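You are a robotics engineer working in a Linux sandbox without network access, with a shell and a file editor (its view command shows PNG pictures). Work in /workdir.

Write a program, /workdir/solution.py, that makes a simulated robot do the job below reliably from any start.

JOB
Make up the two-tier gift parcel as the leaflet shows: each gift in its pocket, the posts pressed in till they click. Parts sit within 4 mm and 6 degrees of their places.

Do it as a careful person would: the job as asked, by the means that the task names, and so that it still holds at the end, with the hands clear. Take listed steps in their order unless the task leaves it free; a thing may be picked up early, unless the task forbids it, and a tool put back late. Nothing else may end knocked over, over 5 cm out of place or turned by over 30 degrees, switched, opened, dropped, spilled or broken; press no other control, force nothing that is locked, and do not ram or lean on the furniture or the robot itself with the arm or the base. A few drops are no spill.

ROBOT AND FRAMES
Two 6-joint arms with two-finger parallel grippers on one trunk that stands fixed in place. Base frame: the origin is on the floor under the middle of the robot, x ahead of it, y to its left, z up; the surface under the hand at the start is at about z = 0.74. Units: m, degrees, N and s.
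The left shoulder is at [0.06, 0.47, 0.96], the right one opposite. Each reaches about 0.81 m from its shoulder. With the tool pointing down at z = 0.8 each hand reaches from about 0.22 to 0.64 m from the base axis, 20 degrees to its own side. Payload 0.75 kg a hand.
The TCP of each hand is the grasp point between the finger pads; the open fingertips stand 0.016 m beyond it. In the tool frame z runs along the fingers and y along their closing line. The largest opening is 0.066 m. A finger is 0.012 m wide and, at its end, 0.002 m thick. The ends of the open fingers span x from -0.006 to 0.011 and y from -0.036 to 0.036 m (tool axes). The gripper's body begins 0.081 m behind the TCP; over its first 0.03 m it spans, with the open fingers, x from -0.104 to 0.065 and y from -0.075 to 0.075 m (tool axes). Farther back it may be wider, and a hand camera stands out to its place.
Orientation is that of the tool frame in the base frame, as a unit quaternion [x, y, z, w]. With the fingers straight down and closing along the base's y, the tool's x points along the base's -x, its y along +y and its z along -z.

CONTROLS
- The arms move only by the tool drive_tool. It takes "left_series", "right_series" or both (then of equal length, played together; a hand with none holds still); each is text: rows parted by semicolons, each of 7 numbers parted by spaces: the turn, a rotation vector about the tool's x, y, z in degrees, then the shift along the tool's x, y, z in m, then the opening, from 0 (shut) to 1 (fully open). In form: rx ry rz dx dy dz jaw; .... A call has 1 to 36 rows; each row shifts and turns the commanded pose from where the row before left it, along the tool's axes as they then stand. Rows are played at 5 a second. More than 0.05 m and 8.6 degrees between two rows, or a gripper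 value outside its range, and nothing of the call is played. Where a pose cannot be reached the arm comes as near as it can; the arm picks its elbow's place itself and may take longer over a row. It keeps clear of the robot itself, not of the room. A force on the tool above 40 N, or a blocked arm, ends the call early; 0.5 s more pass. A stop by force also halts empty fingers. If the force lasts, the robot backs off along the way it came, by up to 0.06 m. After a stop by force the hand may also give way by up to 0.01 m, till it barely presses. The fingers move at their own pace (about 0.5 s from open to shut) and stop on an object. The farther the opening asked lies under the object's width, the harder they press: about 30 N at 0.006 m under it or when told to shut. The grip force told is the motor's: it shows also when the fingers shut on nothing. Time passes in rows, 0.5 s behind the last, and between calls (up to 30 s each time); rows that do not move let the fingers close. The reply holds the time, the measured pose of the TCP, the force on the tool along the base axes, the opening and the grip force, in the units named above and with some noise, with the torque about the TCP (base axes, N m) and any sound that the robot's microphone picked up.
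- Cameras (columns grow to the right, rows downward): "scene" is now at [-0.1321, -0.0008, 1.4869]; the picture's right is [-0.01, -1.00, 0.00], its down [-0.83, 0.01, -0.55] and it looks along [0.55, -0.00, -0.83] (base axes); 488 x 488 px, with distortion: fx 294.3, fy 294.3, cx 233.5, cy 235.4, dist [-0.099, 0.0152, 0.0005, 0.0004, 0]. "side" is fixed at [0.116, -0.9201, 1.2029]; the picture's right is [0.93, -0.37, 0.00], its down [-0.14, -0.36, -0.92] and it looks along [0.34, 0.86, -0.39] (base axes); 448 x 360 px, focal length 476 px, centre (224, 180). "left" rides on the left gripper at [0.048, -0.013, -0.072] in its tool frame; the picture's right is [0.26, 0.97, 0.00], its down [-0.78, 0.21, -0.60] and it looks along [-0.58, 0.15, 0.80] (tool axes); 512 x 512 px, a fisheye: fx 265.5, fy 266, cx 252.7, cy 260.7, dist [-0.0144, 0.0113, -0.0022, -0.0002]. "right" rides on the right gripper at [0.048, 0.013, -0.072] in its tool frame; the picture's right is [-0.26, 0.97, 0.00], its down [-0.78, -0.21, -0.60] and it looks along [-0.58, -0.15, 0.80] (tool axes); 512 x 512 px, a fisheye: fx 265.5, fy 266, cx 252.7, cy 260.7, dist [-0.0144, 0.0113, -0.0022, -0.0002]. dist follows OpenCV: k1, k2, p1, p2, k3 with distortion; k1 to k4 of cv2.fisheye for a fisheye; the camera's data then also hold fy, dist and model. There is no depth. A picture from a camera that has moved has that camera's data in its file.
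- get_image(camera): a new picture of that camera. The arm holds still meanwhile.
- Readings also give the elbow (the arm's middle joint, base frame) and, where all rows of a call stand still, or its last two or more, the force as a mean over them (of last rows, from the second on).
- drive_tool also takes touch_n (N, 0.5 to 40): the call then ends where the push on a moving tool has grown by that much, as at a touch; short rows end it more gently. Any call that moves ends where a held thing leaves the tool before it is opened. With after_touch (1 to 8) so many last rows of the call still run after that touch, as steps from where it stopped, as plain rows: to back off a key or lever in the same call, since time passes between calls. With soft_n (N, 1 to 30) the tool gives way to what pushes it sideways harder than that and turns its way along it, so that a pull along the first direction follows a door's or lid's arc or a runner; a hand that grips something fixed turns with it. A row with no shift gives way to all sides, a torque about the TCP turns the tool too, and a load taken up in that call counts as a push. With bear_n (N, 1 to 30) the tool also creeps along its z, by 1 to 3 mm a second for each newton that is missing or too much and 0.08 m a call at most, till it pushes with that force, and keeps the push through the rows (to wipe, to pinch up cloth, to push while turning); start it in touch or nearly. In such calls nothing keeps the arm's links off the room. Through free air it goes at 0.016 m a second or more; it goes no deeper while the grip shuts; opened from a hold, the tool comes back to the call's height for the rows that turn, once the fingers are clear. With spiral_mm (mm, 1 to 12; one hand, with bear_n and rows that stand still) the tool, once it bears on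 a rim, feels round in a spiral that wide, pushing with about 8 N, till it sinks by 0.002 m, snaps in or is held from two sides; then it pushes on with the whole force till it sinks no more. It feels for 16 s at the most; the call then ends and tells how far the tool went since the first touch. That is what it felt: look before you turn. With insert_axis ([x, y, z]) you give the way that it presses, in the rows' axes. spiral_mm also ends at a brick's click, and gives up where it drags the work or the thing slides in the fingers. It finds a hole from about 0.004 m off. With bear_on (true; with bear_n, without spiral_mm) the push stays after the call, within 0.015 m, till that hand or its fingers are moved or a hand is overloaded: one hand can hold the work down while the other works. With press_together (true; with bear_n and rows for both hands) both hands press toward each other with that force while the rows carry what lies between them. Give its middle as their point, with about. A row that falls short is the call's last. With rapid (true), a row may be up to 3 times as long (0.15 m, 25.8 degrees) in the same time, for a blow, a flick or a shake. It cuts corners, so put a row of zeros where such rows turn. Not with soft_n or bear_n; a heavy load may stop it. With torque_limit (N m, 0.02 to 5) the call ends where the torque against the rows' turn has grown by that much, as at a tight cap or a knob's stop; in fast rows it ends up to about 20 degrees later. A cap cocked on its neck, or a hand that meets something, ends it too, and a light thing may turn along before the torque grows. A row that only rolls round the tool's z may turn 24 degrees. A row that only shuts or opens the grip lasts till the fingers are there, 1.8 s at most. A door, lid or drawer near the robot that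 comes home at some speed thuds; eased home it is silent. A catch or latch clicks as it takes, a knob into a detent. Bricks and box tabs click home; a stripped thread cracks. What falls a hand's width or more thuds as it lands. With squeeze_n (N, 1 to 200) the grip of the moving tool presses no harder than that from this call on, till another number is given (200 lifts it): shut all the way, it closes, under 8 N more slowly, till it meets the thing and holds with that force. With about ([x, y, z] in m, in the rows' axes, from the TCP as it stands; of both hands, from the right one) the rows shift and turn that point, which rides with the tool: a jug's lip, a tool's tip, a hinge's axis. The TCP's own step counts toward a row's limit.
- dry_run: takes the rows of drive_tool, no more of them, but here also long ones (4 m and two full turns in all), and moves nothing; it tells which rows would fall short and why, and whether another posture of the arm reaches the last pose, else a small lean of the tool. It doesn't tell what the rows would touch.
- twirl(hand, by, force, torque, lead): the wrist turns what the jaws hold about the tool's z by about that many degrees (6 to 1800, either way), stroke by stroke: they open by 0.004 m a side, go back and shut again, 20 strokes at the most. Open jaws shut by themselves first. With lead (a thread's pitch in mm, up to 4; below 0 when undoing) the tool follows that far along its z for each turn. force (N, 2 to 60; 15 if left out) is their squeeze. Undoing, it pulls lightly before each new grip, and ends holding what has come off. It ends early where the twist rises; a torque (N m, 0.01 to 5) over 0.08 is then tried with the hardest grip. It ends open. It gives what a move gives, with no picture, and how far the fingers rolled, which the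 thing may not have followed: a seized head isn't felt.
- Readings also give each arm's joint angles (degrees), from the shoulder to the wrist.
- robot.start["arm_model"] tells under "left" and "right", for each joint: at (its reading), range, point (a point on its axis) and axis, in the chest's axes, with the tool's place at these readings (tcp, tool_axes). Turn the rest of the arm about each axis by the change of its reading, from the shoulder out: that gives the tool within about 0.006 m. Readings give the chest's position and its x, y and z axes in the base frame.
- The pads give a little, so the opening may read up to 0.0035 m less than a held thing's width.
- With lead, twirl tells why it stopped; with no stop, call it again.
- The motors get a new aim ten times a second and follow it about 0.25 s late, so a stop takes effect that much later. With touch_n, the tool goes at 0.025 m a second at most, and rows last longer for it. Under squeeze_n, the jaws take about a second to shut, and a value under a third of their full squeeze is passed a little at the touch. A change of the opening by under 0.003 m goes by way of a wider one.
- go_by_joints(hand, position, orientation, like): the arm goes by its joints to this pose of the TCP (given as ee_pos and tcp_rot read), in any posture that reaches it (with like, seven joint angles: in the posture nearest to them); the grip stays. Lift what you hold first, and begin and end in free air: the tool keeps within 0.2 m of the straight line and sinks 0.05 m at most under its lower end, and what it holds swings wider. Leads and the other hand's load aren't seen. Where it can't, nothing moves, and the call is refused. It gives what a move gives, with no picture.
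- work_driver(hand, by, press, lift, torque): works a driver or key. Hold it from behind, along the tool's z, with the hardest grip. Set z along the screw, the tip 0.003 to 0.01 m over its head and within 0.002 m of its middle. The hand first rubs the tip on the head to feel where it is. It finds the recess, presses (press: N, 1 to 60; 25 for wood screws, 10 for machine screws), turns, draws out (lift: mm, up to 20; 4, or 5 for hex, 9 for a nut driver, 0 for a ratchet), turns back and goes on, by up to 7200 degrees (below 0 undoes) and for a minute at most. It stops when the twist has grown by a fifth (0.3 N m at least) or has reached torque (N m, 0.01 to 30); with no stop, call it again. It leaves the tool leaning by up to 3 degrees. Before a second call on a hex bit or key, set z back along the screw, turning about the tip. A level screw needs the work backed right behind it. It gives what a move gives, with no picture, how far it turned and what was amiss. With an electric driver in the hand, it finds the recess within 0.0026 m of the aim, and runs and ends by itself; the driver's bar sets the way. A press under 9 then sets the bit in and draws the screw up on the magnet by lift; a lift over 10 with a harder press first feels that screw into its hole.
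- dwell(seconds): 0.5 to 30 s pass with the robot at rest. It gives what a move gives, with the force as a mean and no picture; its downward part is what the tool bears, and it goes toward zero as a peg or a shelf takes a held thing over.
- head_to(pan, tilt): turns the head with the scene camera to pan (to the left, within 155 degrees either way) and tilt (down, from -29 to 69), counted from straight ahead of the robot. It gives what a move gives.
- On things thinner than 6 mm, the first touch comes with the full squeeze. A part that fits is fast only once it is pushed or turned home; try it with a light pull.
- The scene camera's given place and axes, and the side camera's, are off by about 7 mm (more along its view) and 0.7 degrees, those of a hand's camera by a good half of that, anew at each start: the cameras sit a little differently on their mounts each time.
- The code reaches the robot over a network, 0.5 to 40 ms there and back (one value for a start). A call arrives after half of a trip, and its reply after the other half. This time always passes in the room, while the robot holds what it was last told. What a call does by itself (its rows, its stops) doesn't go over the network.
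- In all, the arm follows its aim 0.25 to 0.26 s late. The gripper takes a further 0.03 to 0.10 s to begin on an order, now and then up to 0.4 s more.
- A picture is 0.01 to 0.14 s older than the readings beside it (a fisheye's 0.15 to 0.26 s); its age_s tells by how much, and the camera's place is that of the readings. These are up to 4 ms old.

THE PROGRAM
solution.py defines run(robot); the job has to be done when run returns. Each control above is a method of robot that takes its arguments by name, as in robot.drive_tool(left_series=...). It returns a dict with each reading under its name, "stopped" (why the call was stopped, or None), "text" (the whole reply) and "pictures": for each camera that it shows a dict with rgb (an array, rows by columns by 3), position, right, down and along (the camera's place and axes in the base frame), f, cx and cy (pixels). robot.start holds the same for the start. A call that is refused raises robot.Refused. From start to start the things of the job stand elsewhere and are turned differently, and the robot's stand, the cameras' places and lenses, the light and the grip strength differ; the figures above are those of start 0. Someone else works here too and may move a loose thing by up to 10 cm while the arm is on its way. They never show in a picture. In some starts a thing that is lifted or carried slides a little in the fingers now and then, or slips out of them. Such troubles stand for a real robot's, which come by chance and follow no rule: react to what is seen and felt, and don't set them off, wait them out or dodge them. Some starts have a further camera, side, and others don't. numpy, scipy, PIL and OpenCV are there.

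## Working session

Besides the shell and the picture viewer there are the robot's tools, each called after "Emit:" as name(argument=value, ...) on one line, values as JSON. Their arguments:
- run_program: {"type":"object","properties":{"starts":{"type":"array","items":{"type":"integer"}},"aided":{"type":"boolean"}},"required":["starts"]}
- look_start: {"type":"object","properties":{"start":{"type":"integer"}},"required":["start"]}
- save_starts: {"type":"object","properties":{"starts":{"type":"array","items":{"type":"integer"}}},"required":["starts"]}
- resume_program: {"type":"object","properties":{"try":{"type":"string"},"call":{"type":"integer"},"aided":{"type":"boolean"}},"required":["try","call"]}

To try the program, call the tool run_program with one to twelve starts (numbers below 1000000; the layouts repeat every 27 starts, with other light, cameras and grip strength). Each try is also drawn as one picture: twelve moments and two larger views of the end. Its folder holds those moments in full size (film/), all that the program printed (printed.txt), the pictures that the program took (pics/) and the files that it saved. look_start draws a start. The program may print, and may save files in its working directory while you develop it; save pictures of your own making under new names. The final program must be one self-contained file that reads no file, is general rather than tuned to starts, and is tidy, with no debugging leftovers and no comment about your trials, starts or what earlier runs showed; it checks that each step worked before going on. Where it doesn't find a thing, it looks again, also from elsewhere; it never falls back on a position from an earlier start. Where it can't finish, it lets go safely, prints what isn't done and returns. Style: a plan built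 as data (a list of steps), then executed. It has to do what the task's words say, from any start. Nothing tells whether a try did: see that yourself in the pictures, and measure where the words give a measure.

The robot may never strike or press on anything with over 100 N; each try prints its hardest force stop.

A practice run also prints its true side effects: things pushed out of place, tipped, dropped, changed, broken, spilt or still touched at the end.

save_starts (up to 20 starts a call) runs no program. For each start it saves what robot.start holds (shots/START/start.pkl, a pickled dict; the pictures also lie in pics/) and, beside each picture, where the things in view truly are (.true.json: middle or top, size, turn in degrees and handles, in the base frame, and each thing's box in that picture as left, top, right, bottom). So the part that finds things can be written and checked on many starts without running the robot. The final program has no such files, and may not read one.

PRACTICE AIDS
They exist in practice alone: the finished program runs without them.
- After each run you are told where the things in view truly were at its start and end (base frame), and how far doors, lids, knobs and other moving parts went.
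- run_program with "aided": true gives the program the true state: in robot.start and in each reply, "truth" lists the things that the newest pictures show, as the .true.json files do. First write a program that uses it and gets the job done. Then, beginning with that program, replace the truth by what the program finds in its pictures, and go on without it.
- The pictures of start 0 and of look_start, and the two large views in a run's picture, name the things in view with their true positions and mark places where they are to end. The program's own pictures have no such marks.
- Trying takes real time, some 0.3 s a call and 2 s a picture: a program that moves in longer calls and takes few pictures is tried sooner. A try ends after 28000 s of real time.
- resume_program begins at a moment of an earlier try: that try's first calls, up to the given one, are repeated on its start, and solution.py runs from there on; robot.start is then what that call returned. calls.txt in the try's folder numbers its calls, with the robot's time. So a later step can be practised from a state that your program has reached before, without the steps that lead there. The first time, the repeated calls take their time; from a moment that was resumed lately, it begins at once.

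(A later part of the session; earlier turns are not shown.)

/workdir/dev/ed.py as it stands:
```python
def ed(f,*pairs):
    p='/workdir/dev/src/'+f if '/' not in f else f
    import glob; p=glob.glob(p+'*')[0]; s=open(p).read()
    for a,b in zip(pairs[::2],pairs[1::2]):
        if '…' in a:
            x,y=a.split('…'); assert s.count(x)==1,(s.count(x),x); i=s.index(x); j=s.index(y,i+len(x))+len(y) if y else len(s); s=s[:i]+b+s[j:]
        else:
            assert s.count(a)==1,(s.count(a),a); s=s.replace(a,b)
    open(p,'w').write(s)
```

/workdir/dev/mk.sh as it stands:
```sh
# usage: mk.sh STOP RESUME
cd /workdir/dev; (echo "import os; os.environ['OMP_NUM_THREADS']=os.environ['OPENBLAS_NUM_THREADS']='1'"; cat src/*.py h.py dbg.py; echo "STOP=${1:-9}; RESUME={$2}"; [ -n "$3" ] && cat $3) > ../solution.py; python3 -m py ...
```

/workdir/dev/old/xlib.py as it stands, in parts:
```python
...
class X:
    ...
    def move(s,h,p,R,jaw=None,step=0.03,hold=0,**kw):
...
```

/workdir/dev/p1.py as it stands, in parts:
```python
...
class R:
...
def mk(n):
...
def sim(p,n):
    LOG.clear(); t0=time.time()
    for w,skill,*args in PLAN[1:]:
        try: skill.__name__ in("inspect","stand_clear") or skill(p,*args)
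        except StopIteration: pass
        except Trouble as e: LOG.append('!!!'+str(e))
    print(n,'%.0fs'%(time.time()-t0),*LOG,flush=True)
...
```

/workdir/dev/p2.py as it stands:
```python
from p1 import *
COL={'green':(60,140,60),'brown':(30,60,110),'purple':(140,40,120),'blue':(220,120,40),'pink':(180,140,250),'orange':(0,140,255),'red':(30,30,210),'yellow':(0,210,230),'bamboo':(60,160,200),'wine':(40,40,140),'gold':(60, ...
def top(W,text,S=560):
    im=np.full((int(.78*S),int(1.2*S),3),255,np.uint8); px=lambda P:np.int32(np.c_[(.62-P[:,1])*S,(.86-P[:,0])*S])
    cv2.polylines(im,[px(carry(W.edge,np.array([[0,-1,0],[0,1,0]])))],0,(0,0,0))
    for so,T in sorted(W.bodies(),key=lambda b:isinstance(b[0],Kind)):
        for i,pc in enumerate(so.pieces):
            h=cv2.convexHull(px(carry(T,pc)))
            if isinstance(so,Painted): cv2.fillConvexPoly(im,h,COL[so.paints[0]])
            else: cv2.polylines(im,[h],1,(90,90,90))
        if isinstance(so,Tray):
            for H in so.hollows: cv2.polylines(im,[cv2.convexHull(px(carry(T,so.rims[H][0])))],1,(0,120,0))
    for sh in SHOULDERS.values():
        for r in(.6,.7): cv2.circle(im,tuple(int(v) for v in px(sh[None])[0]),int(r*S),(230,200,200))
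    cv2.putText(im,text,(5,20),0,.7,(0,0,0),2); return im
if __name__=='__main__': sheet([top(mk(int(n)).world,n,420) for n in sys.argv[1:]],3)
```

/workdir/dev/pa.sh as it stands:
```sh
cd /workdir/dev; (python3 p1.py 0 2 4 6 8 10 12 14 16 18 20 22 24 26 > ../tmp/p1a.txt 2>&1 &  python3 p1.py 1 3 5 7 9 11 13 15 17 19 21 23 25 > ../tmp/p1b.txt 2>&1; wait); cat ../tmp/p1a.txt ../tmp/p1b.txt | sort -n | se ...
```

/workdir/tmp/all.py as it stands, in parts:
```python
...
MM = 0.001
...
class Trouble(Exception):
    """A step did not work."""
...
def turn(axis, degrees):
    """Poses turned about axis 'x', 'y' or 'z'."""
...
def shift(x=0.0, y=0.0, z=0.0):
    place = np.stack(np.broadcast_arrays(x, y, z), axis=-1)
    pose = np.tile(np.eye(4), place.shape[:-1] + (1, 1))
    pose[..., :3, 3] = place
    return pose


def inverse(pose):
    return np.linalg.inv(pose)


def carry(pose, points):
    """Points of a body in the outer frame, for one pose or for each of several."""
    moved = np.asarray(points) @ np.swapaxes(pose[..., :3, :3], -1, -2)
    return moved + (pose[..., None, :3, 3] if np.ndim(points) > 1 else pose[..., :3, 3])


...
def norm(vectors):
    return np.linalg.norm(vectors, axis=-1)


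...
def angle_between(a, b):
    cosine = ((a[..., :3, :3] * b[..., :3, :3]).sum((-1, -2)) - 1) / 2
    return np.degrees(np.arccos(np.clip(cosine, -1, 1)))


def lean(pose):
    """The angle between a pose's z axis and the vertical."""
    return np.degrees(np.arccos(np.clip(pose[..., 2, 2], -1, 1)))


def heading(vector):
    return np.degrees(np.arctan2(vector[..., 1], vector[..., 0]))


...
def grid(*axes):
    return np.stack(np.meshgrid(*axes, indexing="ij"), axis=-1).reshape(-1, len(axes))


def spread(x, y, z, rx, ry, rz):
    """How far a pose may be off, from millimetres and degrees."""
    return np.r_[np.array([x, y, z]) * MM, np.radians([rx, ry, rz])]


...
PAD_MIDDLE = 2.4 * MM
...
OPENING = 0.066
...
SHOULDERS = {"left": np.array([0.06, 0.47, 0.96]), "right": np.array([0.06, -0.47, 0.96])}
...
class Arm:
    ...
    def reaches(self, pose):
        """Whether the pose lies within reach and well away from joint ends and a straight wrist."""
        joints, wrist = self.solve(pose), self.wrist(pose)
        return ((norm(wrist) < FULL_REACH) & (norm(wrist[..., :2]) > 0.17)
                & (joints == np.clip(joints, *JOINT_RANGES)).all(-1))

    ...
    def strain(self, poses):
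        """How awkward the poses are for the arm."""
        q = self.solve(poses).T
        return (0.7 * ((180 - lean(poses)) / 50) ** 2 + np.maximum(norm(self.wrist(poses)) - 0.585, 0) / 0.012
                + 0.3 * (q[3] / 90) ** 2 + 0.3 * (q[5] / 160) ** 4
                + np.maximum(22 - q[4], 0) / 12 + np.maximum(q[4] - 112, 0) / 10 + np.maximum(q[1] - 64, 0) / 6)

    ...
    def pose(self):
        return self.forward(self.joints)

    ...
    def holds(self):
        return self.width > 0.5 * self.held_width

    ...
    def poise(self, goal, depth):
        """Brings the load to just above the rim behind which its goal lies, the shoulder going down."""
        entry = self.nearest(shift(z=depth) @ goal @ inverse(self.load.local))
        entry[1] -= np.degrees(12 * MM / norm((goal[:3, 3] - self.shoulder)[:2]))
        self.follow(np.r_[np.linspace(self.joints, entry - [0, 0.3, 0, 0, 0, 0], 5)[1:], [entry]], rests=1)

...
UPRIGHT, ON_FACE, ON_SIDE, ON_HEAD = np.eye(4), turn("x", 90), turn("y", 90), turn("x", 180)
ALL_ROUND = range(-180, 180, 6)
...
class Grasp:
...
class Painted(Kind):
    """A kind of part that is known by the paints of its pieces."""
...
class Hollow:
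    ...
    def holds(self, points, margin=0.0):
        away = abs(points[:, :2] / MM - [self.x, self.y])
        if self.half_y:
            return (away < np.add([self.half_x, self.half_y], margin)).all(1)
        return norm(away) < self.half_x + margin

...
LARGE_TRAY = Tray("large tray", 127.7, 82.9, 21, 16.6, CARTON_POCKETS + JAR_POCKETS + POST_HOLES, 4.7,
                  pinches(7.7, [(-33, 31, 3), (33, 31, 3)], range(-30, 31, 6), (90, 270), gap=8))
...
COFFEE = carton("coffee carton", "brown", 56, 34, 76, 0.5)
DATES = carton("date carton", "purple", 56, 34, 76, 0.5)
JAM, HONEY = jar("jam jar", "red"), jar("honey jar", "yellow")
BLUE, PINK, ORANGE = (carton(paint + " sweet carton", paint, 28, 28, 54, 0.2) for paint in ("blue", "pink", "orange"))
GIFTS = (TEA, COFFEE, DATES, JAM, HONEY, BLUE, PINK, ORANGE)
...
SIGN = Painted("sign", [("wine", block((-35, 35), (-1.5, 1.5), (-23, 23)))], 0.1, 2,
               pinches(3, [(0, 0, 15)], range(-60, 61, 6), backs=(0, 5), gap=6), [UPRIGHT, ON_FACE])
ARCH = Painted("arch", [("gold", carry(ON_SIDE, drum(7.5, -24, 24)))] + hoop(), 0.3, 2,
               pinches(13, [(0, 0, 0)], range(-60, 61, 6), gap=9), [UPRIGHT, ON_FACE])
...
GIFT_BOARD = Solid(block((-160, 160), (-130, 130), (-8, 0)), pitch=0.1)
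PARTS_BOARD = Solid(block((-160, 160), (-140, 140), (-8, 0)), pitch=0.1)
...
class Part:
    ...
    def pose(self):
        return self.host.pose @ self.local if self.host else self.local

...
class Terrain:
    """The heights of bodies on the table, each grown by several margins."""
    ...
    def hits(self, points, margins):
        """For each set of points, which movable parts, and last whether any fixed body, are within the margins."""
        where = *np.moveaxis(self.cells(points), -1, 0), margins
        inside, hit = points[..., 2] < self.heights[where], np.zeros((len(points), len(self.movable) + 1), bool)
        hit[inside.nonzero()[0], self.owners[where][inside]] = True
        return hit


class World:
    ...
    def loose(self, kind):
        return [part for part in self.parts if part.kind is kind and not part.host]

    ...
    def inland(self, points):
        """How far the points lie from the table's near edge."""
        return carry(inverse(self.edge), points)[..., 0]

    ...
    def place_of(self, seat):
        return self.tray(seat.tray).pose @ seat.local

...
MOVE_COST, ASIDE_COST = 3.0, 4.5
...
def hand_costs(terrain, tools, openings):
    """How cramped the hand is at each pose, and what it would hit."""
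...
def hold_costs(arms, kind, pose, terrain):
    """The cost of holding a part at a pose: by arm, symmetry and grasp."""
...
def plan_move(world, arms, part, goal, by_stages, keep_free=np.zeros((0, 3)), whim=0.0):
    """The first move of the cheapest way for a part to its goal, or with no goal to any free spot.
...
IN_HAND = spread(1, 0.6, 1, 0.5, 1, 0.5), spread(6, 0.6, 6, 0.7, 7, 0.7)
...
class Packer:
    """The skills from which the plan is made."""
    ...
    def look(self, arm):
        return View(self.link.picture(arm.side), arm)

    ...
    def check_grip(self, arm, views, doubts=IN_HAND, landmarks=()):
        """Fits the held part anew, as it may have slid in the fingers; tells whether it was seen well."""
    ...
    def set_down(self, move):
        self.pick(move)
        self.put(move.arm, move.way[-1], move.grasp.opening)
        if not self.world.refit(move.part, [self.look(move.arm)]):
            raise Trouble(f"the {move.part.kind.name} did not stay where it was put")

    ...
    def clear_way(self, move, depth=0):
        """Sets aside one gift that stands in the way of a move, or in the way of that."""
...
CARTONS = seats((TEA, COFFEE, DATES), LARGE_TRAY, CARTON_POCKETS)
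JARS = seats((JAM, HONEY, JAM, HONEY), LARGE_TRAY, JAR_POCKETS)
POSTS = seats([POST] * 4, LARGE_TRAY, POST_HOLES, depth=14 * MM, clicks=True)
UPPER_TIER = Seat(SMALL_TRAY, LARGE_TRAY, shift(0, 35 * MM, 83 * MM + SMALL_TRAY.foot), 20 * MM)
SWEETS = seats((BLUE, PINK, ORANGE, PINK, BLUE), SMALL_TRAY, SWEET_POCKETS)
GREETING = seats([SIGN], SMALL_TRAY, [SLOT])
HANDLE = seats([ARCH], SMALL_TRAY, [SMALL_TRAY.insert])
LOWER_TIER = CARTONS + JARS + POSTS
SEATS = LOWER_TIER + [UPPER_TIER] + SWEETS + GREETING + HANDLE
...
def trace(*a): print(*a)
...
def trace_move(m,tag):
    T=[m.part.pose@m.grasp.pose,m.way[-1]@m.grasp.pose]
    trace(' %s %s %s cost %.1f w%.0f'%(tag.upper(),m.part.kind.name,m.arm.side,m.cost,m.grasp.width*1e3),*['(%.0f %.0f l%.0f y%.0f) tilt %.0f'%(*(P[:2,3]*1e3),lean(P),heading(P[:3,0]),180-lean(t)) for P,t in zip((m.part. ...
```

View /workdir/tmp/m.png

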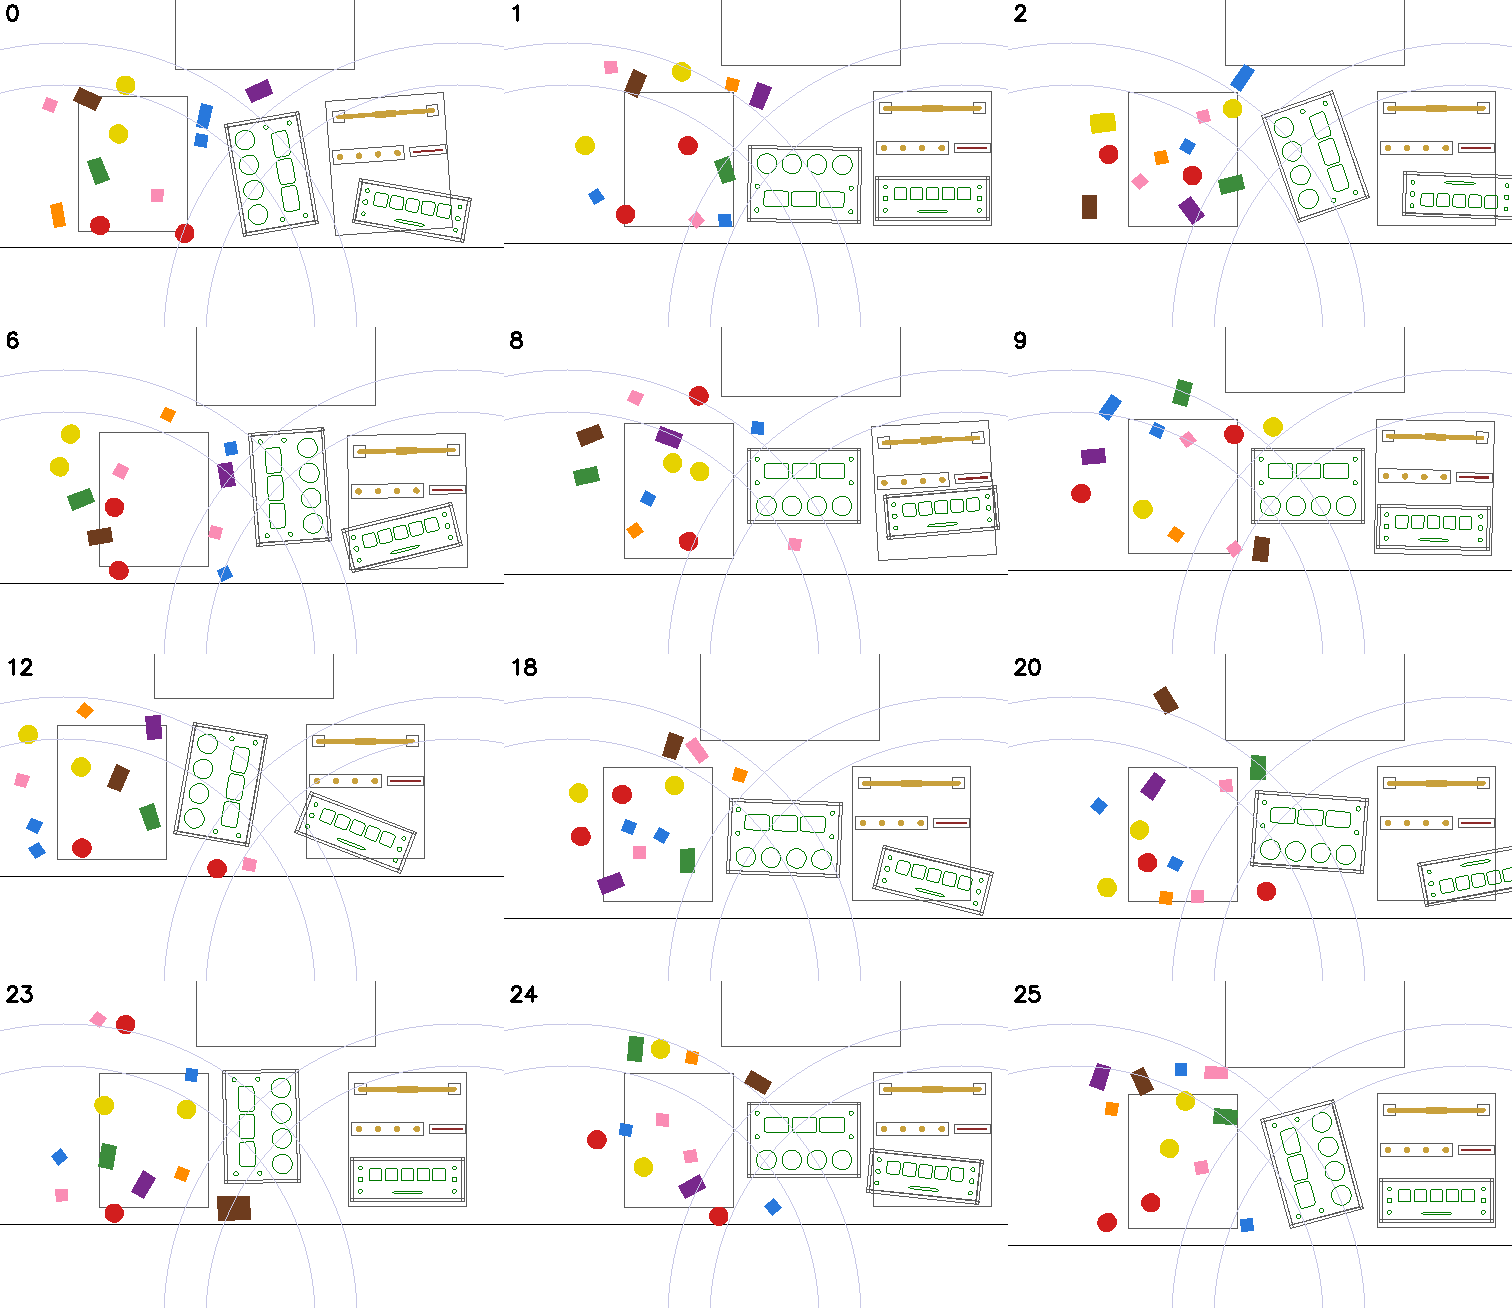

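```bash
cd /workdir/dev; cat > p3.py <<'EOF'
from p1 import *
s=R(0).start
for j in s['arm_model']['left']['joints'] if 'joints' in s['arm_model']['left'] else s['arm_model']['left'].items(): print(j)
for n,k in((0,DATES),(6,HONEY),(8,BLUE),(9,HONEY),(18,PINK),(20,COFFEE),(23,PINK),(25,PINK),(2,BLUE),(1,DATES)):
    p=mk(n)
    for q in p.world.loose(k):
        d=q.pose[:3,3]-SHOULDERS['left']; e=q.pose[:3,3]-SHOULDERS['right']
        ax=q.pose[:3,0] if lean(q.pose)<30 else q.pose[:3,2]
        print(n,k.name,'L %.0f R %.0f'%(norm(d[:2])*1e3,norm(e[:2])*1e3),'z %.0f lean %.0f'%(q.pose[2,3]*1e3,lean(q.pose)),'off radial %.0f'%((heading(ax)-heading(d)+90)%180-90))
EOF
python3 p3.py
```

```text
('at', [52.17, 18.08, 0.0, 72.81, -0.02, 89.86, 52.12])
('range', [[-175.0, 175.0], [-104.0, 70.0], [0.0, 0.0], [2.0, 178.0], [-175.0, 175.0], [-105.0, 126.0], [-175.0, 175.0]])
('point', [[0.06, 0.47, -0.048], [0.06, 0.47, 0.0], [0.06, 0.47, 0.0], [0.1518, 0.3517, 0.2667], [0.2745, 0.1938, 0.2636], [0.3358, 0.1148, 0.262], [0.335, 0.1159, 0.1573]])
('axis', [[0.0, 0.0, -1.0], [0.7898, 0.6133, 0.0], [0.0, 0.0, 0.0], [0.7898, 0.6133, 0.0], [-0.6132, 0.7897, 0.0156], [0.7898, 0.6133, 0.0004], [0.0077, -0.0106, 0.9999]])
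('slides', [False, False, False, False, False, False, False])
('tcp', [0.3343, 0.1169, 0.0623])
('tool_axes', [[-1.0, 0.0001, 0.0069], [0.0002, 0.9999, 0.0106], [-0.0069, 0.0106, -0.9999]])
0 date carton L 747 R 751 z 778 lean 0 off radial -28
6 honey jar L 467 R 1057 z 768 lean 0 off radial 88
6 honey jar L 545 R 1071 z 768 lean 0 off radial -74
8 blue sweet carton L 436 R 843 z 775 lean 0 off radial -1
8 blue sweet carton L 720 R 741 z 767 lean 0 off radial 35
9 honey jar L 404 R 852 z 776 lean 0 off radial -72
9 honey jar L 740 R 726 z 768 lean 0 off radial -65
18 pink sweet carton L 369 R 835 z 775 lean 0 off radial 27
18 pink sweet carton L 649 R 850 z 754 lean 90 off radial 65
20 coffee carton L 725 R 992 z 778 lean 0 off radial 49
23 pink sweet carton L 713 R 1111 z 767 lean 0 off radial -33
23 pink sweet carton L 290 R 987 z 767 lean 0 off radial 2
25 pink sweet carton L 473 R 723 z 775 lean 0 off radial 49
25 pink sweet carton L 677 R 832 z 754 lean 90 off radial -61
2 blue sweet carton L 529 R 802 z 775 lean 0 off radial -1
2 blue sweet carton L 738 R 813 z 767 lean 50 off radial 1
1 date carton L 734 R 747 z 778 lean 0 off radial 18
```

```bash
cd /workdir/dev; cat > e1.py <<'EOF'
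from ed import ed
ed('d_','FULL_REACH = 0.599','FULL_REACH = 0.6','[95, 67.5, 150','[95, 69, 150')
ed('f_','''    cost: float


def pinches(…yaws, backs)]
''','''    cost: float
    skew: float             # how far the fingers stand askew to the part, which only does to draw it nearer


def pinches(width, places, tilts, yaws=(0,), backs=(0,), skews=(0,), gap=7, cost=0.0, axes=UPRIGHT):
    """Grasps at places in a part, tilted about the closing line and drawn back along the fingers."""
    return [Grasp(shift(*np.multiply(place, MM)) @ axes @ turn("z", yaw + skew) @ turn("y", 180 - tilt)
                  @ shift(-PAD_MIDDLE, 0, -back * MM), width * MM, min((width + 2 * gap + 0.6 * abs(skew)) * MM, OPENING),
                  cost + 0.04 * back + abs(skew) / 8, abs(skew))
            for place, tilt, yaw, back, skew in itertools.product(places, tilts, yaws, backs, skews)]
''',
'''    places = [(0, 0, height / 2 - 16)]…range(-60, 61, 6), cost=1.0)
''','''    places, ends = [(0, 0, height / 2 - 16)], [(side * (width / 2 - 13), 0, height / 2 - 14) for side in (-1, 1)]
    grasps = pinches(depth, places, ALL_ROUND, backs=(0, 6, 11))
    for end, tilts in zip(ends, (FLAT_TILTS, -FLAT_TILTS)):
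        grasps += pinches(depth, [end], tilts, backs=(0, 5), skews=(-24, -12, 12, 24), cost=1.0)
    if square:
        grasps += pinches(height, [(0, 0, 0)], range(-66, 67, 6), backs=(3, 8), cost=1.0, axes=ON_FACE)
    else:
        grasps += pinches(width, places, ALL_ROUND, (90,), backs=(0, 6, 12), cost=0.8)
        grasps += pinches(depth, ends, range(-60, 61, 6), cost=1.0)
''',
'FROM_ABOVE =','FLAT_TILTS = np.arange(42, 67, 6)\nFROM_ABOVE =',
'''    return Painted(name, painted, 0.9, 0, pinches(44, [(0, 0, 11)], ALL_ROUND), [UPRIGHT, ON_FACE, ON_HEAD],
                   bands''','''    grasps = pinches(44, [(0, 0, 11)], ALL_ROUND) + pinches(43, [(0, 0, 14)], [*FLAT_TILTS, *-FLAT_TILTS], backs=(9,), cost=1.5)
    return Painted(name, painted, 0.9, 0, grasps, [UPRIGHT, ON_FACE, ON_HEAD], bands''')
ed('i_','''    costs = holds.min(2)
''','''    costs = holds.min(2)
    costs[0][:, [goal is not None and grasp.skew > 0 for grasp in kind.grasps]] = np.inf
''','(np.maximum(left, right), 3)','(np.maximum(left, right), 5)',
'''def plan_site(world, arms, places):…    best = None
''','''def filling_costs(arms, sites):
    """For each site of the large tray, how awkward it is for the arms to fill the parcel there."""
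    bodies, total = [(LARGE_TRAY, sites[0])], 0.0
    for row in ROWS:
        kind, terrain = row[0].kind, Terrain(bodies)
        arm = arms[kind not in GIFTS]
        grasps = [(symmetry @ grasp.pose, grasp.opening, grasp.cost)
                  for symmetry in kind.symmetries for grasp in kind.grasps if grasp.cost < 1]
        poses, openings, extras = map(np.array, zip(*grasps))
        for seat in row:
            bodies.append((seat.kind, sites[0] @ (seat.local if seat.tray is LARGE_TRAY else UPPER_TIER.local @ seat.local)))
            tools = bodies[-1][1] @ poses
            costs = np.where(tools[:, 2, 2] < -0.55, extras, np.inf)
            costs[costs < 1] += hand_costs(terrain, tools[costs < 1], openings[costs < 1])[0]
            tools, costs = inverse(sites[0]) @ tools[np.isfinite(costs)], costs[np.isfinite(costs)]
            least = [(costs + arm.strain(site @ tools))[arm.reaches(site @ tools)].min(initial=5.0) for site in sites]
            total += np.square(least) / 3
    return total


def plan_site(world, arms):
    """The move that takes the large tray to where the arms best reach its places; None if it can stay."""
    tray = world.tray(LARGE_TRAY)
    terrain, rim = world.terrain([tray]), LARGE_TRAY.points[LARGE_TRAY.points[:, 2] < MM - LARGE_TRAY.foot]
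    gap, sites = (world.fixtures[GIFT_BOARD][:3, 3] + world.fixtures[PARTS_BOARD][:3, 3]) / 2, [tray.pose]
    for y, yaw in grid(np.arange(-0.08, 0.08, 0.01), range(0, 360, 15)):
        row = shift(gap[0] - world.inland(gap) + np.arange(0.1, 0.22, 0.005), gap[1] + y, tray.pose[2, 3]) @ turn("z", yaw)
        on_table = world.inland(carry(row, LARGE_TRAY.corners)).min(1) > 10 * MM
        sites += list(row[on_table & ~terrain.hits(carry(shift(z=12 * MM) @ row, rim), 2)[:, -1]][:1])
    sites = np.array(sites)
    costs = filling_costs(arms, sites) + angle_between(sites, tray.pose) / 90 + 2.0 * (np.arange(len(sites)) > 0)
    plan_site.note = (sites, costs)  #D
    best = None
''')
ed('j_','''        if self.sited:
            return
        places = …for seat in SEATS]
''','''        if self.sited or self.whim > 1:
            return
''','plan_site(self.world, self.arms, places)','plan_site(self.world, self.arms)',
'SEATS = LOWER_TIER + [UPPER_TIER] + SWEETS + GREETING + HANDLE','ROWS = CARTONS, JARS, POSTS, [UPPER_TIER], SWEETS, GREETING, HANDLE\nSEATS = sum(ROWS, [])',
'< grasp.width + 3 * MM:','< grasp.width + (3 + 0.7 * grasp.skew) * MM:',
'def put(self, arm, goal, opening, depth=0.0):','def put(self, arm, goal, opening, depth=0.0, doubts=IN_HAND):',
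'''        self.check_grip(arm, [self.look(arm)])
        arm.poise(goal, depth)''','''        self.check_grip(arm, [self.look(arm)], doubts)
        arm.poise(goal, depth)''',
'self.put(move.arm, move.way[-1], move.grasp.opening)','self.put(move.arm, move.way[-1], move.grasp.opening, doubts=ASKEW if move.grasp.skew else IN_HAND)',
'WATCHED = ','ASKEW = spread(1.5, 1.5, 1.5, 3, 1, 3), spread(5, 3, 5, 14, 3, 14)\nWATCHED = ')
EOF
python3 e1.py; sh pa.sh
```

```text
0 37s tea:L5.2[42,42] cof:L6.6[0,0] dat:L12.1[54,54] blu:L5.4[48,48] pin:L7.1[0,0] ora:L9.4[42,48] pin:L7.1[0,0] blu:L9.6[12,12] blu:R5.8[30,60] sig:R5.0[12,12]
1 12s site(425 -28 180 c8.4 b1 r t0) -tea:L3.2[0,0] site(425 -28 180 c6.4 b0 r t0) tea:L5.7[42,42] dat:L5.9[48,48] hon:L6.5[30,30] ora:L6.4[42,42] pin:L4.9[36,36]
2 26s site(445 -58 -165 c5.7 b0 r t0) !!!NOWAY coffee carton hon:L5.6[42,48] blu:L5.6[54,54] pin:L7.1[0,0] ora:L7.1[0,0] pin:L7.3[12,12] blu:L8.7[44,6]
3 10s site(380 43 90 c6.2 b1 l t0) -pin:L3.2[0,0] site(380 43 90 c4.2 b0 l t0) blu:L5.1[42,42]
4 14s site(330 -48 -90 c6.2 b1 r t0) -pin:L3.2[6,6] site(330 -48 -90 c4.2 b0 r t0) cof:L7.5[18,18] pin:L6.0[48,42]
5 12s site(390 3 -90 c8.0 b2 l t24) -hon:L3.2[0,0] site(390 3 -90 c6.0 b1 l t24) -blu:L3.2[0,0] site(390 3 -90 c4.0 b0 l t24) pin:L5.4[42,42]
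6 23s site(385 -38 -105 c11.4 b3 r t24) -dat:L3.2[6,6] site(385 -38 -105 c9.4 b2 r t24) -blu:L4.2[30,30] site(385 -38 -105 c7.4 b1 r t24) -pin:L3.2[0,0] site(385 -38 -105 c5.4 b0 r t24) dat:L5.3[42,42] pin:L5.0[42,42]
7 5s site(425 2 180 c4.5 b0 r t6) tea:L4.8[36,36] blu:L4.8[42,42] pin:L5.0[42,42]
8 13s site(415 -30 180 c7.4 b1 r t6) -pin:R3.2[0,0] site(415 -30 180 c5.4 b0 r t6) tea:L5.9[36,36] jam:L6.3[42,42] blu:L5.0[48,48] ora:L5.7[42,42] pin:L4.7[36,36] !!!NOWAY blue sweet carton
9 37s site(455 -85 -150 c9.2 b1 r t0) -hon:R7.3[42,42] site(455 -85 -150 c7.2 b0 r t0) tea:L9.0[36,36] dat:L8.2[0,0] dat:R5.0[30,30] blu:L7.0[6,6] ora:L6.8[0,0] pin:L6.8[6,6] blu:L10.0[12,12] blu:R6.0[54,36]
10 6s site(330 2 -90 c2.9 b0 l t6) pin:R4.6[30,30]
11 22s site(380 -8 -90 c6.5 b1 l t6) -hon:L3.2[0,0] site(380 -8 -90 c4.5 b0 l t6) dat:L17.4[24,24]b -ora:L3.3[12,12] dat:L11.1[24,24] dat:L6.2[30,60]
12 11s site(475 22 180 c13.4 b2 l t12) -jam:L3.2[0,0] site(475 22 180 c11.4 b1 l t12) -pin:R3.2[0,0] site(475 22 180 c9.4 b0 l t12) tea:L5.3[48,48] pos:R5.1[48,48] blu:L6.4[54,54] !!!NOWAY sign arc:R6.2[48,48]
13 11s site(425 6 180 c3.5 b0 r t6) tea:L4.8[30,30] cof:L11.4[24,66] blu:L5.3[42,42] pin:L4.8[36,36] blu:L5.6[30,60]
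14 9s site(415 1 180 c6.5 b1 l t30) -hon:L3.2[0,0] site(415 1 180 c4.5 b0 l t30) pin:L4.8[36,36]
15 17s site(425 -30 180 c7.7 b1 r t6) -dat:L3.2[6,6] site(425 -30 180 c5.7 b0 r t6) tea:L5.8[42,42] cof:L6.3[30,30] pin:L7.2[0,0] ora:L6.0[42,42] pin:L5.5[42,42]
16 5s tea:L5.7[36,36] hon:R6.7[42,42] pin:L5.5[42,42] ora:L4.7[36,36] blu:L5.6[30,60]
17 10s site(380 2 -90 c6.8 b1 l t0) -pin:L3.2[0,0] site(380 2 -90 c4.8 b0 l t0) hon:L6.9[42,42]
18 11s site(330 -18 -90 c3.0 b0 r t0) pin:L11.8[24,24] pin:L6.0[48,42]
19 22s site(380 -8 -90 c9.5 b3 l t24) -cof:L3.2[0,0] site(380 -8 -90 c7.5 b2 l t24) -pin:L3.2[0,0] site(380 -8 -90 c5.5 b1 l t24) -pin:R3.2[0,0] site(380 -8 -90 c3.5 b0 l t24) hon:L6.4[42,42]
20 14s site(330 -68 -90 c5.7 b1 r t0) -jam:L3.2[0,0] site(330 -68 -90 c3.7 b0 r t0) cof:L12.4[48,48] tea:L5.1[48,48] blu:L4.8[42,42]
21 11s site(415 2 -105 c7.5 b1 l t18) -blu:R3.2[0,0] site(415 2 -105 c5.5 b0 l t18) dat:L4.7[30,30] pos:R6.0[42,42] pin:R4.6[30,30]
22 24s site(330 32 -90 c5.0 b1 l t0) -jam:L3.2[0,0] site(330 32 -90 c3.0 b0 l t0) tea:L14.8[42,48]b -hon:L3.2[0,0] tea:L9.1[42,48]
23 23s site(380 -18 -90 c7.6 b1 r t30) -cof:L4.5[0,0] site(380 -18 -90 c5.6 b0 r t30) cof:L10.0[24,66] jam:L6.5[42,42] pin:L8.4[54,54]
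24 27s site(425 -28 180 c9.6 b2 r t6) -cof:L5.5[48,48] site(425 -28 180 c7.6 b1 r t6) -blu:L3.2[0,0] site(425 -28 180 c5.6 b0 r t6) tea:L7.9[36,36] blu:L5.6[48,48] pin:L7.2[0,0] ora:L5.9[42,42] pin:L4.8[36,36]
25 33s site(405 -78 -150 c6.7 b0 r t0) tea:L4.8[36,36] dat:L6.8[30,30] cof:L7.2[6,6] pin:L6.8[0,0] ora:L6.8[0,0] pin:L12.6[36,36] pin:R6.3[36,54]
26 12s site(375 -48 180 c6.9 b1 r t6) -cof:L3.2[6,6] site(375 -48 180 c4.9 b0 r t6) tea:L6.4[42,48] cof:L5.2[30,30] blu:L4.6[42,42] ora:L6.9[48,42] pin:L4.9[42,42]
```

```bash
cd /workdir/dev; cat > e1.py <<'EOF'
from ed import ed
ed('h_','''    clicks: bool = False

''','''    clicks: bool = False

    @property
    def in_parcel(self):
        """The part's pose in the large tray's frame."""
        return self.local if self.tray is LARGE_TRAY else UPPER_TIER.local @ self.local

''')
ed('i_','(seat.local if seat.tray is LARGE_TRAY else UPPER_TIER.local @ seat.local)))','seat.in_parcel))','initial=5.0','initial=6.0','np.square(least) / 3','np.square(least) / 1.5',
'''def filling_costs(''','''def hemmed_in(world, arms, part):
    """Whether a part will be much harder to pick up once the parcel has grown."""
    parcel = [(seat.kind, world.tray(LARGE_TRAY).pose @ seat.in_parcel) for seat in LOWER_TIER + [UPPER_TIER] + SWEETS]
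    extras = [grasp.cost for grasp in part.kind.grasps]
    now, later = ((hold_costs(arms, part.kind, part.pose, world.terrain([part], more)) + extras).min() for more in ([], parcel))
    return later > now + 1.5


def filling_costs(''')
ed('j_','''    def clear_way(self, move, depth=0):…            self.set_down(aside)
''','''    def set_aside(self, part, keep_free, depth=0):
        """Sets a gift down at a free spot; or else one that stands in the way of that."""
        move = plan_move(self.world, self.arms, part, None, True, keep_free, self.whim)
        if not move or depth > 3:
            raise Trouble(f"the {part.kind.name} is in the way")
        trace_move(move,'aside')  #D
        if move.blockers:
            self.set_aside(move.blockers[0], np.r_[keep_free, move.swept], depth + 1)
        else:
            self.set_down(move)
''','''                break
            self.clear_way(move)''','''                break
            self.set_aside(move.blockers[0], move.swept)''','self.clear_way(move)','self.set_aside(move.blockers[0], move.swept)',
'''    def fill(self, seat):''','''    def make_room(self):
        """Sets aside the gifts that the parcel would hem in."""
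        world, tray = self.world, self.world.tray(LARGE_TRAY)
        if self.whim > 1 or any(part.seat for part in world.parts):
            return
        for part in [part for kind in GIFTS for part in world.loose(kind)] * 2:
            if norm((part.pose - tray.pose)[:3, 3]) < 0.3 and hemmed_in(world, self.arms, part):
                self.set_aside(part, carry(tray.pose, 1.25 * LARGE_TRAY.points))

    def fill(self, seat):''',
'''    ("put the cartons in''','''    ("make room round it", Packer.make_room),
    ("put the cartons in''')
EOF
python3 e1.py; sh pa.sh; cat > p3.py <<'EOF'
from p2 import *
p=mk(12); sim(p,12); W=p.world
W.parts=[q for q in W.parts if q.kind is not ARCH]
s=W.loose(SIGN)[0]; t=W.terrain([s])
np.set_printoptions(precision=0)
for P in s.pose,W.place_of(GREETING[0]):
    print(hold_costs(p.arms,SIGN,P,t)[1][:,1::2])
EOF
python3 p3.py
```

```text
0 26s site(415 9 180 c6.3 b0 r t0) -dat:R7.6[54,54] -dat:R5.3[42,42] dat:R8.4[42,42] ora:L7.0[42,48] blu:L6.0[24,66] sig:R5.0[12,12]
1 19s site(425 -28 180 c11.8 b1 r t0) -tea:L3.2[0,0] site(425 -28 180 c9.8 b0 r t0) -dat:L5.7[48,48] tea:L5.7[42,42] hon:L6.5[30,30] ora:L6.4[42,42] pin:L4.9[36,36]
2 32s site(425 -28 180 c9.2 b1 r t0) -tea:L3.2[0,0] site(425 -28 180 c7.2 b0 r t0) -blu:L11.1[51,12]b -hon:L4.0[24,24] -blu:L6.6[51,12] tea:L5.4[42,42] hon:L6.9[42,48] blu:R5.9[30,30] pin:L7.2[0,0] ora:L6.1[42,42] pin:L5.3[36,36]
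3 12s site(380 43 90 c8.3 b1 l t0) -pin:L3.2[0,0] site(380 43 90 c6.3 b0 l t0) blu:L5.1[42,42]
4 19s site(330 -48 -90 c8.3 b1 r t0) -pin:L3.2[6,6] site(330 -48 -90 c6.3 b0 r t0) -ora:L3.2[0,0] cof:L7.5[18,18] pin:L6.0[48,42]
5 14s site(390 3 -90 c9.6 b2 l t24) -hon:L3.2[0,0] site(390 3 -90 c7.6 b1 l t24) -blu:L3.2[0,0] site(390 3 -90 c5.6 b0 l t24) pin:L5.4[42,42]
6 22s site(385 -38 -105 c13.1 b3 r t24) -dat:L3.2[6,6] site(385 -38 -105 c11.1 b2 r t24) -blu:L4.2[30,30] site(385 -38 -105 c9.1 b1 r t24) -pin:L3.2[0,0] site(385 -38 -105 c7.1 b0 r t24) dat:L5.3[42,42] pin:L5.0[42,42]
7 8s site(425 2 180 c6.8 b0 r t6) tea:L4.8[36,36] blu:L4.8[42,42] pin:L5.0[42,42]
8 13s site(415 -30 180 c9.6 b1 r t6) -pin:R3.2[0,0] site(415 -30 180 c7.6 b0 r t6) -blu:L9.7[42,42] tea:L5.9[36,36] jam:L6.3[42,42] blu:L5.0[48,48] ora:L5.8[42,42] pin:L4.7[36,36]
9 42s site(425 -25 180 c12.1 b2 r t6) -cof:L3.4[0,0] site(425 -25 180 c10.1 b1 r t6) -pin:L3.2[0,0] site(425 -25 180 c8.1 b0 r t6) -hon:R7.3[42,42] tea:L8.6[36,36] cof:L5.4[30,30] blu:L7.4[6,6] pin:L7.6[0,0] ora:L5.7[42,42] pin:L4.7[36,36] blu:L9.5[12,12] blu:L5.5[30,60]
10 6s site(330 2 -90 c3.8 b0 l t6) pin:R4.6[30,30]
11 21s site(380 -8 -90 c7.8 b1 l t6) -hon:L3.2[0,0] site(380 -8 -90 c5.8 b0 l t6) dat:L17.4[24,24]b -ora:L3.3[12,12] dat:L11.1[24,24] dat:L6.2[30,60]
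12 11s site(475 22 180 c20.6 b2 l t12) -jam:L3.2[0,0] site(475 22 180 c18.6 b1 l t12) -pin:R3.2[0,0] site(475 22 180 c16.6 b0 l t12) tea:L5.3[48,48] pos:R5.1[48,48] blu:L6.4[54,54] !!!NOWAY sign arc:R6.2[48,48]
13 10s site(425 6 180 c4.9 b0 r t6) tea:L4.8[30,30] cof:L11.4[24,66] blu:L5.3[42,42] pin:L4.8[36,36] blu:L5.6[30,60]
14 8s site(415 1 180 c7.7 b1 l t30) -hon:L3.2[0,0] site(415 1 180 c5.7 b0 l t30) pin:L4.8[36,36]
15 17s site(425 -30 180 c10.2 b1 r t6) -dat:L3.2[6,6] site(425 -30 180 c8.2 b0 r t6) tea:L5.8[42,42] cof:L6.3[30,30] pin:L7.2[0,0] ora:L6.0[42,42] pin:L5.5[42,42]
16 8s -hon:R4.2[30,30] tea:L5.7[36,36] pin:L5.5[42,42] ora:L4.7[36,36] blu:L5.6[30,60]
17 10s site(380 2 -90 c8.1 b1 l t0) -pin:L3.2[0,0] site(380 2 -90 c6.1 b0 l t0) hon:L6.9[42,42]
18 12s site(330 -18 -90 c4.0 b0 r t0) pin:L11.8[24,24] pin:L6.0[48,42]
19 22s site(380 -8 -90 c10.8 b3 l t24) -cof:L3.2[0,0] site(380 -8 -90 c8.8 b2 l t24) -pin:L3.2[0,0] site(380 -8 -90 c6.8 b1 l t24) -pin:R3.2[0,0] site(380 -8 -90 c4.8 b0 l t24) hon:L6.4[42,42]
20 15s site(330 -68 -90 c7.4 b1 r t0) -jam:L3.2[0,0] site(330 -68 -90 c5.4 b0 r t0) cof:L12.4[48,48] tea:L5.1[48,48] blu:L4.8[42,42]
21 14s site(425 2 180 c10.0 b2 l t30) -jam:L3.2[0,0] site(425 2 180 c8.0 b1 l t30) -blu:R3.2[0,0] site(425 2 180 c6.0 b0 l t30)
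22 26s site(330 32 -90 c6.1 b1 l t0) -jam:L3.2[0,0] site(330 32 -90 c4.1 b0 l t0) tea:L14.8[42,48]b -hon:L3.2[0,0] tea:L9.1[42,48]
23 23s site(380 -18 -90 c9.9 b1 r t30) -cof:L4.5[0,0] site(380 -18 -90 c7.9 b0 r t30) cof:L10.0[24,66] jam:L6.5[42,42] pin:L8.4[54,54]
24 28s site(425 -28 180 c12.1 b2 r t6) -cof:L5.5[48,48] site(425 -28 180 c10.1 b1 r t6) -blu:L3.2[0,0] site(425 -28 180 c8.1 b0 r t6) tea:L7.9[36,36] blu:L5.6[48,48] pin:L7.2[0,0] ora:L5.9[42,42] pin:L4.8[36,36]
25 16s site(330 -68 -90 c8.4 b1 r t0) -blu:L3.2[0,0] site(330 -68 -90 c6.4 b0 r t0) blu:L4.7[42,42] pin:L12.4[36,36] pin:L6.0[48,42]
26 13s site(375 -48 180 c8.8 b1 r t6) -cof:L3.2[6,6] site(375 -48 180 c6.8 b0 r t6) tea:L6.4[42,48] cof:L5.2[30,30] blu:L4.6[42,42] ora:L6.9[48,42] pin:L4.9[42,42]
12 11s site(475 22 180 c20.6 b2 l t12) -jam:L3.2[0,0] site(475 22 180 c18.6 b1 l t12) -pin:R3.2[0,0] site(475 22 180 c16.6 b0 l t12) tea:L5.3[48,48] pos:R5.1[48,48] blu:L6.4[54,54] !!!no way is found to bring the sign to its place arc:R6.2[48,48]
[[inf  1.  1.  1.  1.  0.  0.  0.  0.  0.  0.  0.  0.  0.  0.  0.  1.  1.  1.  3. inf]
 [inf inf inf  1.  1.  0.  0.  0.  0.  0.  0.  0.  0.  0.  0.  0.  1.  1.  1.  1.  1.]]
[[inf inf inf inf inf inf inf inf inf inf inf inf inf inf inf inf inf inf inf inf inf]
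 [inf inf inf inf inf inf inf inf inf inf inf inf inf inf inf inf inf inf inf inf inf]]
```

```bash
cd /workdir/dev; cat > e1.py <<'EOF'
from ed import ed
ed('f_','backs=(0, 5), gap=6), [UPRIGHT, ON_FACE])','backs=(0, 5, 10), gap=5), [UPRIGHT, ON_FACE])')
ed('i_','''    ends = np.where(np.arange(len(costs)) < (len(poses) if goal is None else 1), 0.0, np.inf)
''','''    ends = np.full(len(costs), np.inf)
    if goal is None:
        ends[:-1] = np.minimum(costs[:-1, 0].min(1), ASIDE_COST)
    else:
        ends[0], costs[0][:, [grasp.skew > 0 for grasp in kind.grasps]] = 0.0, np.inf
''','''    costs[0][:, [goal is not None and grasp.skew > 0 for grasp in kind.grasps]] = np.inf
''','')
ed('j_','''                trace('  TRAY UNSEEN')  #D
''','''                raise Trouble(f"the {tray.kind.name} has moved")
''')
EOF
python3 e1.py; python3 p1.py 0 12 9 2 | cut -c1-400; sh mk.sh 99 ""
```

```text
0 16s site(415 9 180 c4.4 b0 r t0) -dat:L8.6[54,54] ora:L7.0[42,48] blu:L6.0[24,66]
12 11s site(475 22 180 c17.5 b2 l t12) -jam:L3.3[0,0] site(475 22 180 c15.5 b1 l t12) -pin:L3.3[0,0] site(475 22 180 c13.5 b0 l t12) tea:L5.3[48,48] pos:R5.1[48,48] blu:L6.4[54,54] pin:L5.5[42,42] sig:R6.1[30,30] arc:R6.2[48,48]
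9 41s site(425 -25 180 c12.1 b2 r t6) -cof:L3.5[0,0] site(425 -25 180 c10.1 b1 r t6) -pin:L3.3[0,0] site(425 -25 180 c8.1 b0 r t6) -hon:R7.4[42,42] tea:L8.6[36,36] cof:L5.4[30,30] blu:L7.4[6,6] pin:L7.6[0,0] ora:L5.7[42,42] pin:L4.7[36,36] blu:L9.5[12,12] blu:L5.5[30,60]
2 26s site(425 -28 180 c9.2 b1 r t0) -tea:L3.3[0,0] site(425 -28 180 c7.2 b0 r t0) -blu:L11.2[51,12]b -hon:L4.1[24,24] -blu:L6.7[51,12] tea:L5.4[42,42] hon:L6.9[42,48] pin:L7.2[0,0] ora:L6.1[42,42] pin:L5.3[36,36]
```

Emit:
run_program(starts=[54,67])

```text
start 54: the program ran to its end; ended at 2149 s after 1065 calls; force stops 0; side effects: none; picture: runs/035_start54/film.png
truly, at the start (base frame, m): large rattan tray middle [0.446, -0.026, 0.756], turned -170.0 degrees; tea carton middle [0.454, 0.386, 0.786], turned -160.0 degrees; coffee carton middle [0.624, 0.412, 0.786], turned -115.0 degrees; date carton middle [0.643, 0.003, 0.778], turned 113.0 degrees; small jam jar middle [0.323, 0.382, 0.776], turned -34.0 degrees; small honey jar middle [0.541, 0.338, 0.776], turned -92.0 degrees; small jam jar middle [0.304, 0.18, 0.772], turned -174.0 degrees; small honey jar middle [0.657, 0.321, 0.773], turned -38.0 degrees; small rattan tray middle [0.359, -0.36, 0.764], turned -100.0 degrees; sweet carton middle [0.583, 0.133, 0.754], turned -103.0 degrees; sweet carton middle [0.609, 0.501, 0.767], turned -110.0 degrees; sweet carton middle [0.348, 0.482, 0.754], turned 101.0 degrees; sweet carton middle [0.395, 0.246, 0.775], turned -91.0 degrees; sweet carton middle [0.525, 0.141, 0.767], turned 171.0 degrees; greeting sign middle [0.501, -0.399, 0.771], turned -86.0 degrees; rattan arch middle [0.589, -0.298, 0.8], turned -86.0 degrees
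truly, at the end (base frame, m): large rattan tray middle [0.424, 0.001, 0.756], turned -180.0 degrees; tea carton middle [0.491, -0.034, 0.784], turned -180.0 degrees; coffee carton middle [0.423, -0.034, 0.784], turned -180.0 degrees; date carton middle [0.357, -0.033, 0.784], turned 1.0 degrees; small jam jar middle [0.393, 0.049, 0.774], turned -66.0 degrees; small honey jar middle [0.453, 0.049, 0.774], turned -77.0 degrees; small jam jar middle [0.514, 0.049, 0.774], turned -71.0 degrees; small honey jar middle [0.332, 0.048, 0.774], turned -69.0 degrees; small rattan tray middle [0.425, -0.033, 0.86], turned -180.0 degrees; sweet carton middle [0.583, 0.133, 0.754], turned -103.0 degrees; sweet carton middle [0.386, -0.045, 0.877], turned -90.0 degrees; sweet carton middle [0.425, -0.046, 0.877], turned 1.0 degrees; sweet carton middle [0.462, -0.044, 0.877], turned 91.0 degrees; sweet carton middle [0.501, -0.039, 0.88], turned -180.0 degrees; greeting sign middle [0.501, -0.399, 0.771], turned -86.0 degrees; rattan arch middle [0.589, -0.298, 0.8], turned -86.0 degrees

start 67: the program ran to its end; ended at 1316 s after 794 calls; force stops 0; side effects: none; picture: runs/035_start67/film.png
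truly, at the start (base frame, m): large rattan tray middle [0.463, 0.031, 0.756], turned 169.0 degrees; tea carton middle [0.654, 0.293, 0.784], turned -151.0 degrees; coffee carton middle [0.71, 0.353, 0.757], turned -117.0 degrees; date carton middle [0.562, 0.252, 0.786], turned 116.0 degrees; small jam jar middle [0.37, 0.456, 0.772], turned 141.0 degrees; small honey jar middle [0.486, 0.233, 0.776], turned 115.0 degrees; small jam jar middle [0.586, 0.493, 0.768], turned -137.0 degrees; small honey jar middle [0.354, 0.273, 0.776], turned 175.0 degrees; small rattan tray middle [0.379, -0.389, 0.764], turned 74.0 degrees; sweet carton middle [0.541, 0.338, 0.775], turned 146.0 degrees; sweet carton middle [0.474, 0.307, 0.775], turned 27.0 degrees; sweet carton middle [0.378, 0.353, 0.775], turned -73.0 degrees; sweet carton middle [0.584, 0.388, 0.775], turned 156.0 degrees; sweet carton middle [0.487, 0.487, 0.754], turned 2.0 degrees; greeting sign middle [0.506, -0.387, 0.771], turned -91.0 degrees; rattan arch middle [0.603, -0.294, 0.8], turned -91.0 degrees
truly, at the end (base frame, m): large rattan tray middle [0.426, 0.015, 0.756], turned 180.0 degrees; tea carton middle [0.491, -0.022, 0.784], turned 180.0 degrees; coffee carton middle [0.425, -0.02, 0.784], turned 180.0 degrees; date carton middle [0.36, -0.02, 0.784], turned 180.0 degrees; small jam jar middle [0.516, 0.062, 0.774], turned 26.0 degrees; small honey jar middle [0.336, 0.064, 0.774], turned 101.0 degrees; small jam jar middle [0.397, 0.061, 0.774], turned -147.0 degrees; small honey jar middle [0.456, 0.061, 0.774], turned -178.0 degrees; small rattan tray middle [0.426, -0.02, 0.86], turned 180.0 degrees; sweet carton middle [0.501, -0.032, 0.877], turned 179.0 degrees; sweet carton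 middle [0.464, -0.033, 0.877], turned -90.0 degrees; sweet carton middle [0.426, -0.032, 0.877], turned 89.0 degrees; sweet carton middle [0.388, -0.032, 0.877], turned -180.0 degrees; sweet carton middle [0.351, -0.03, 0.877], turned -89.0 degrees; greeting sign middle [0.427, 0.009, 0.873], turned 180.0 degrees; rattan arch middle [0.426, -0.02, 0.902], turned 180.0 degrees
```

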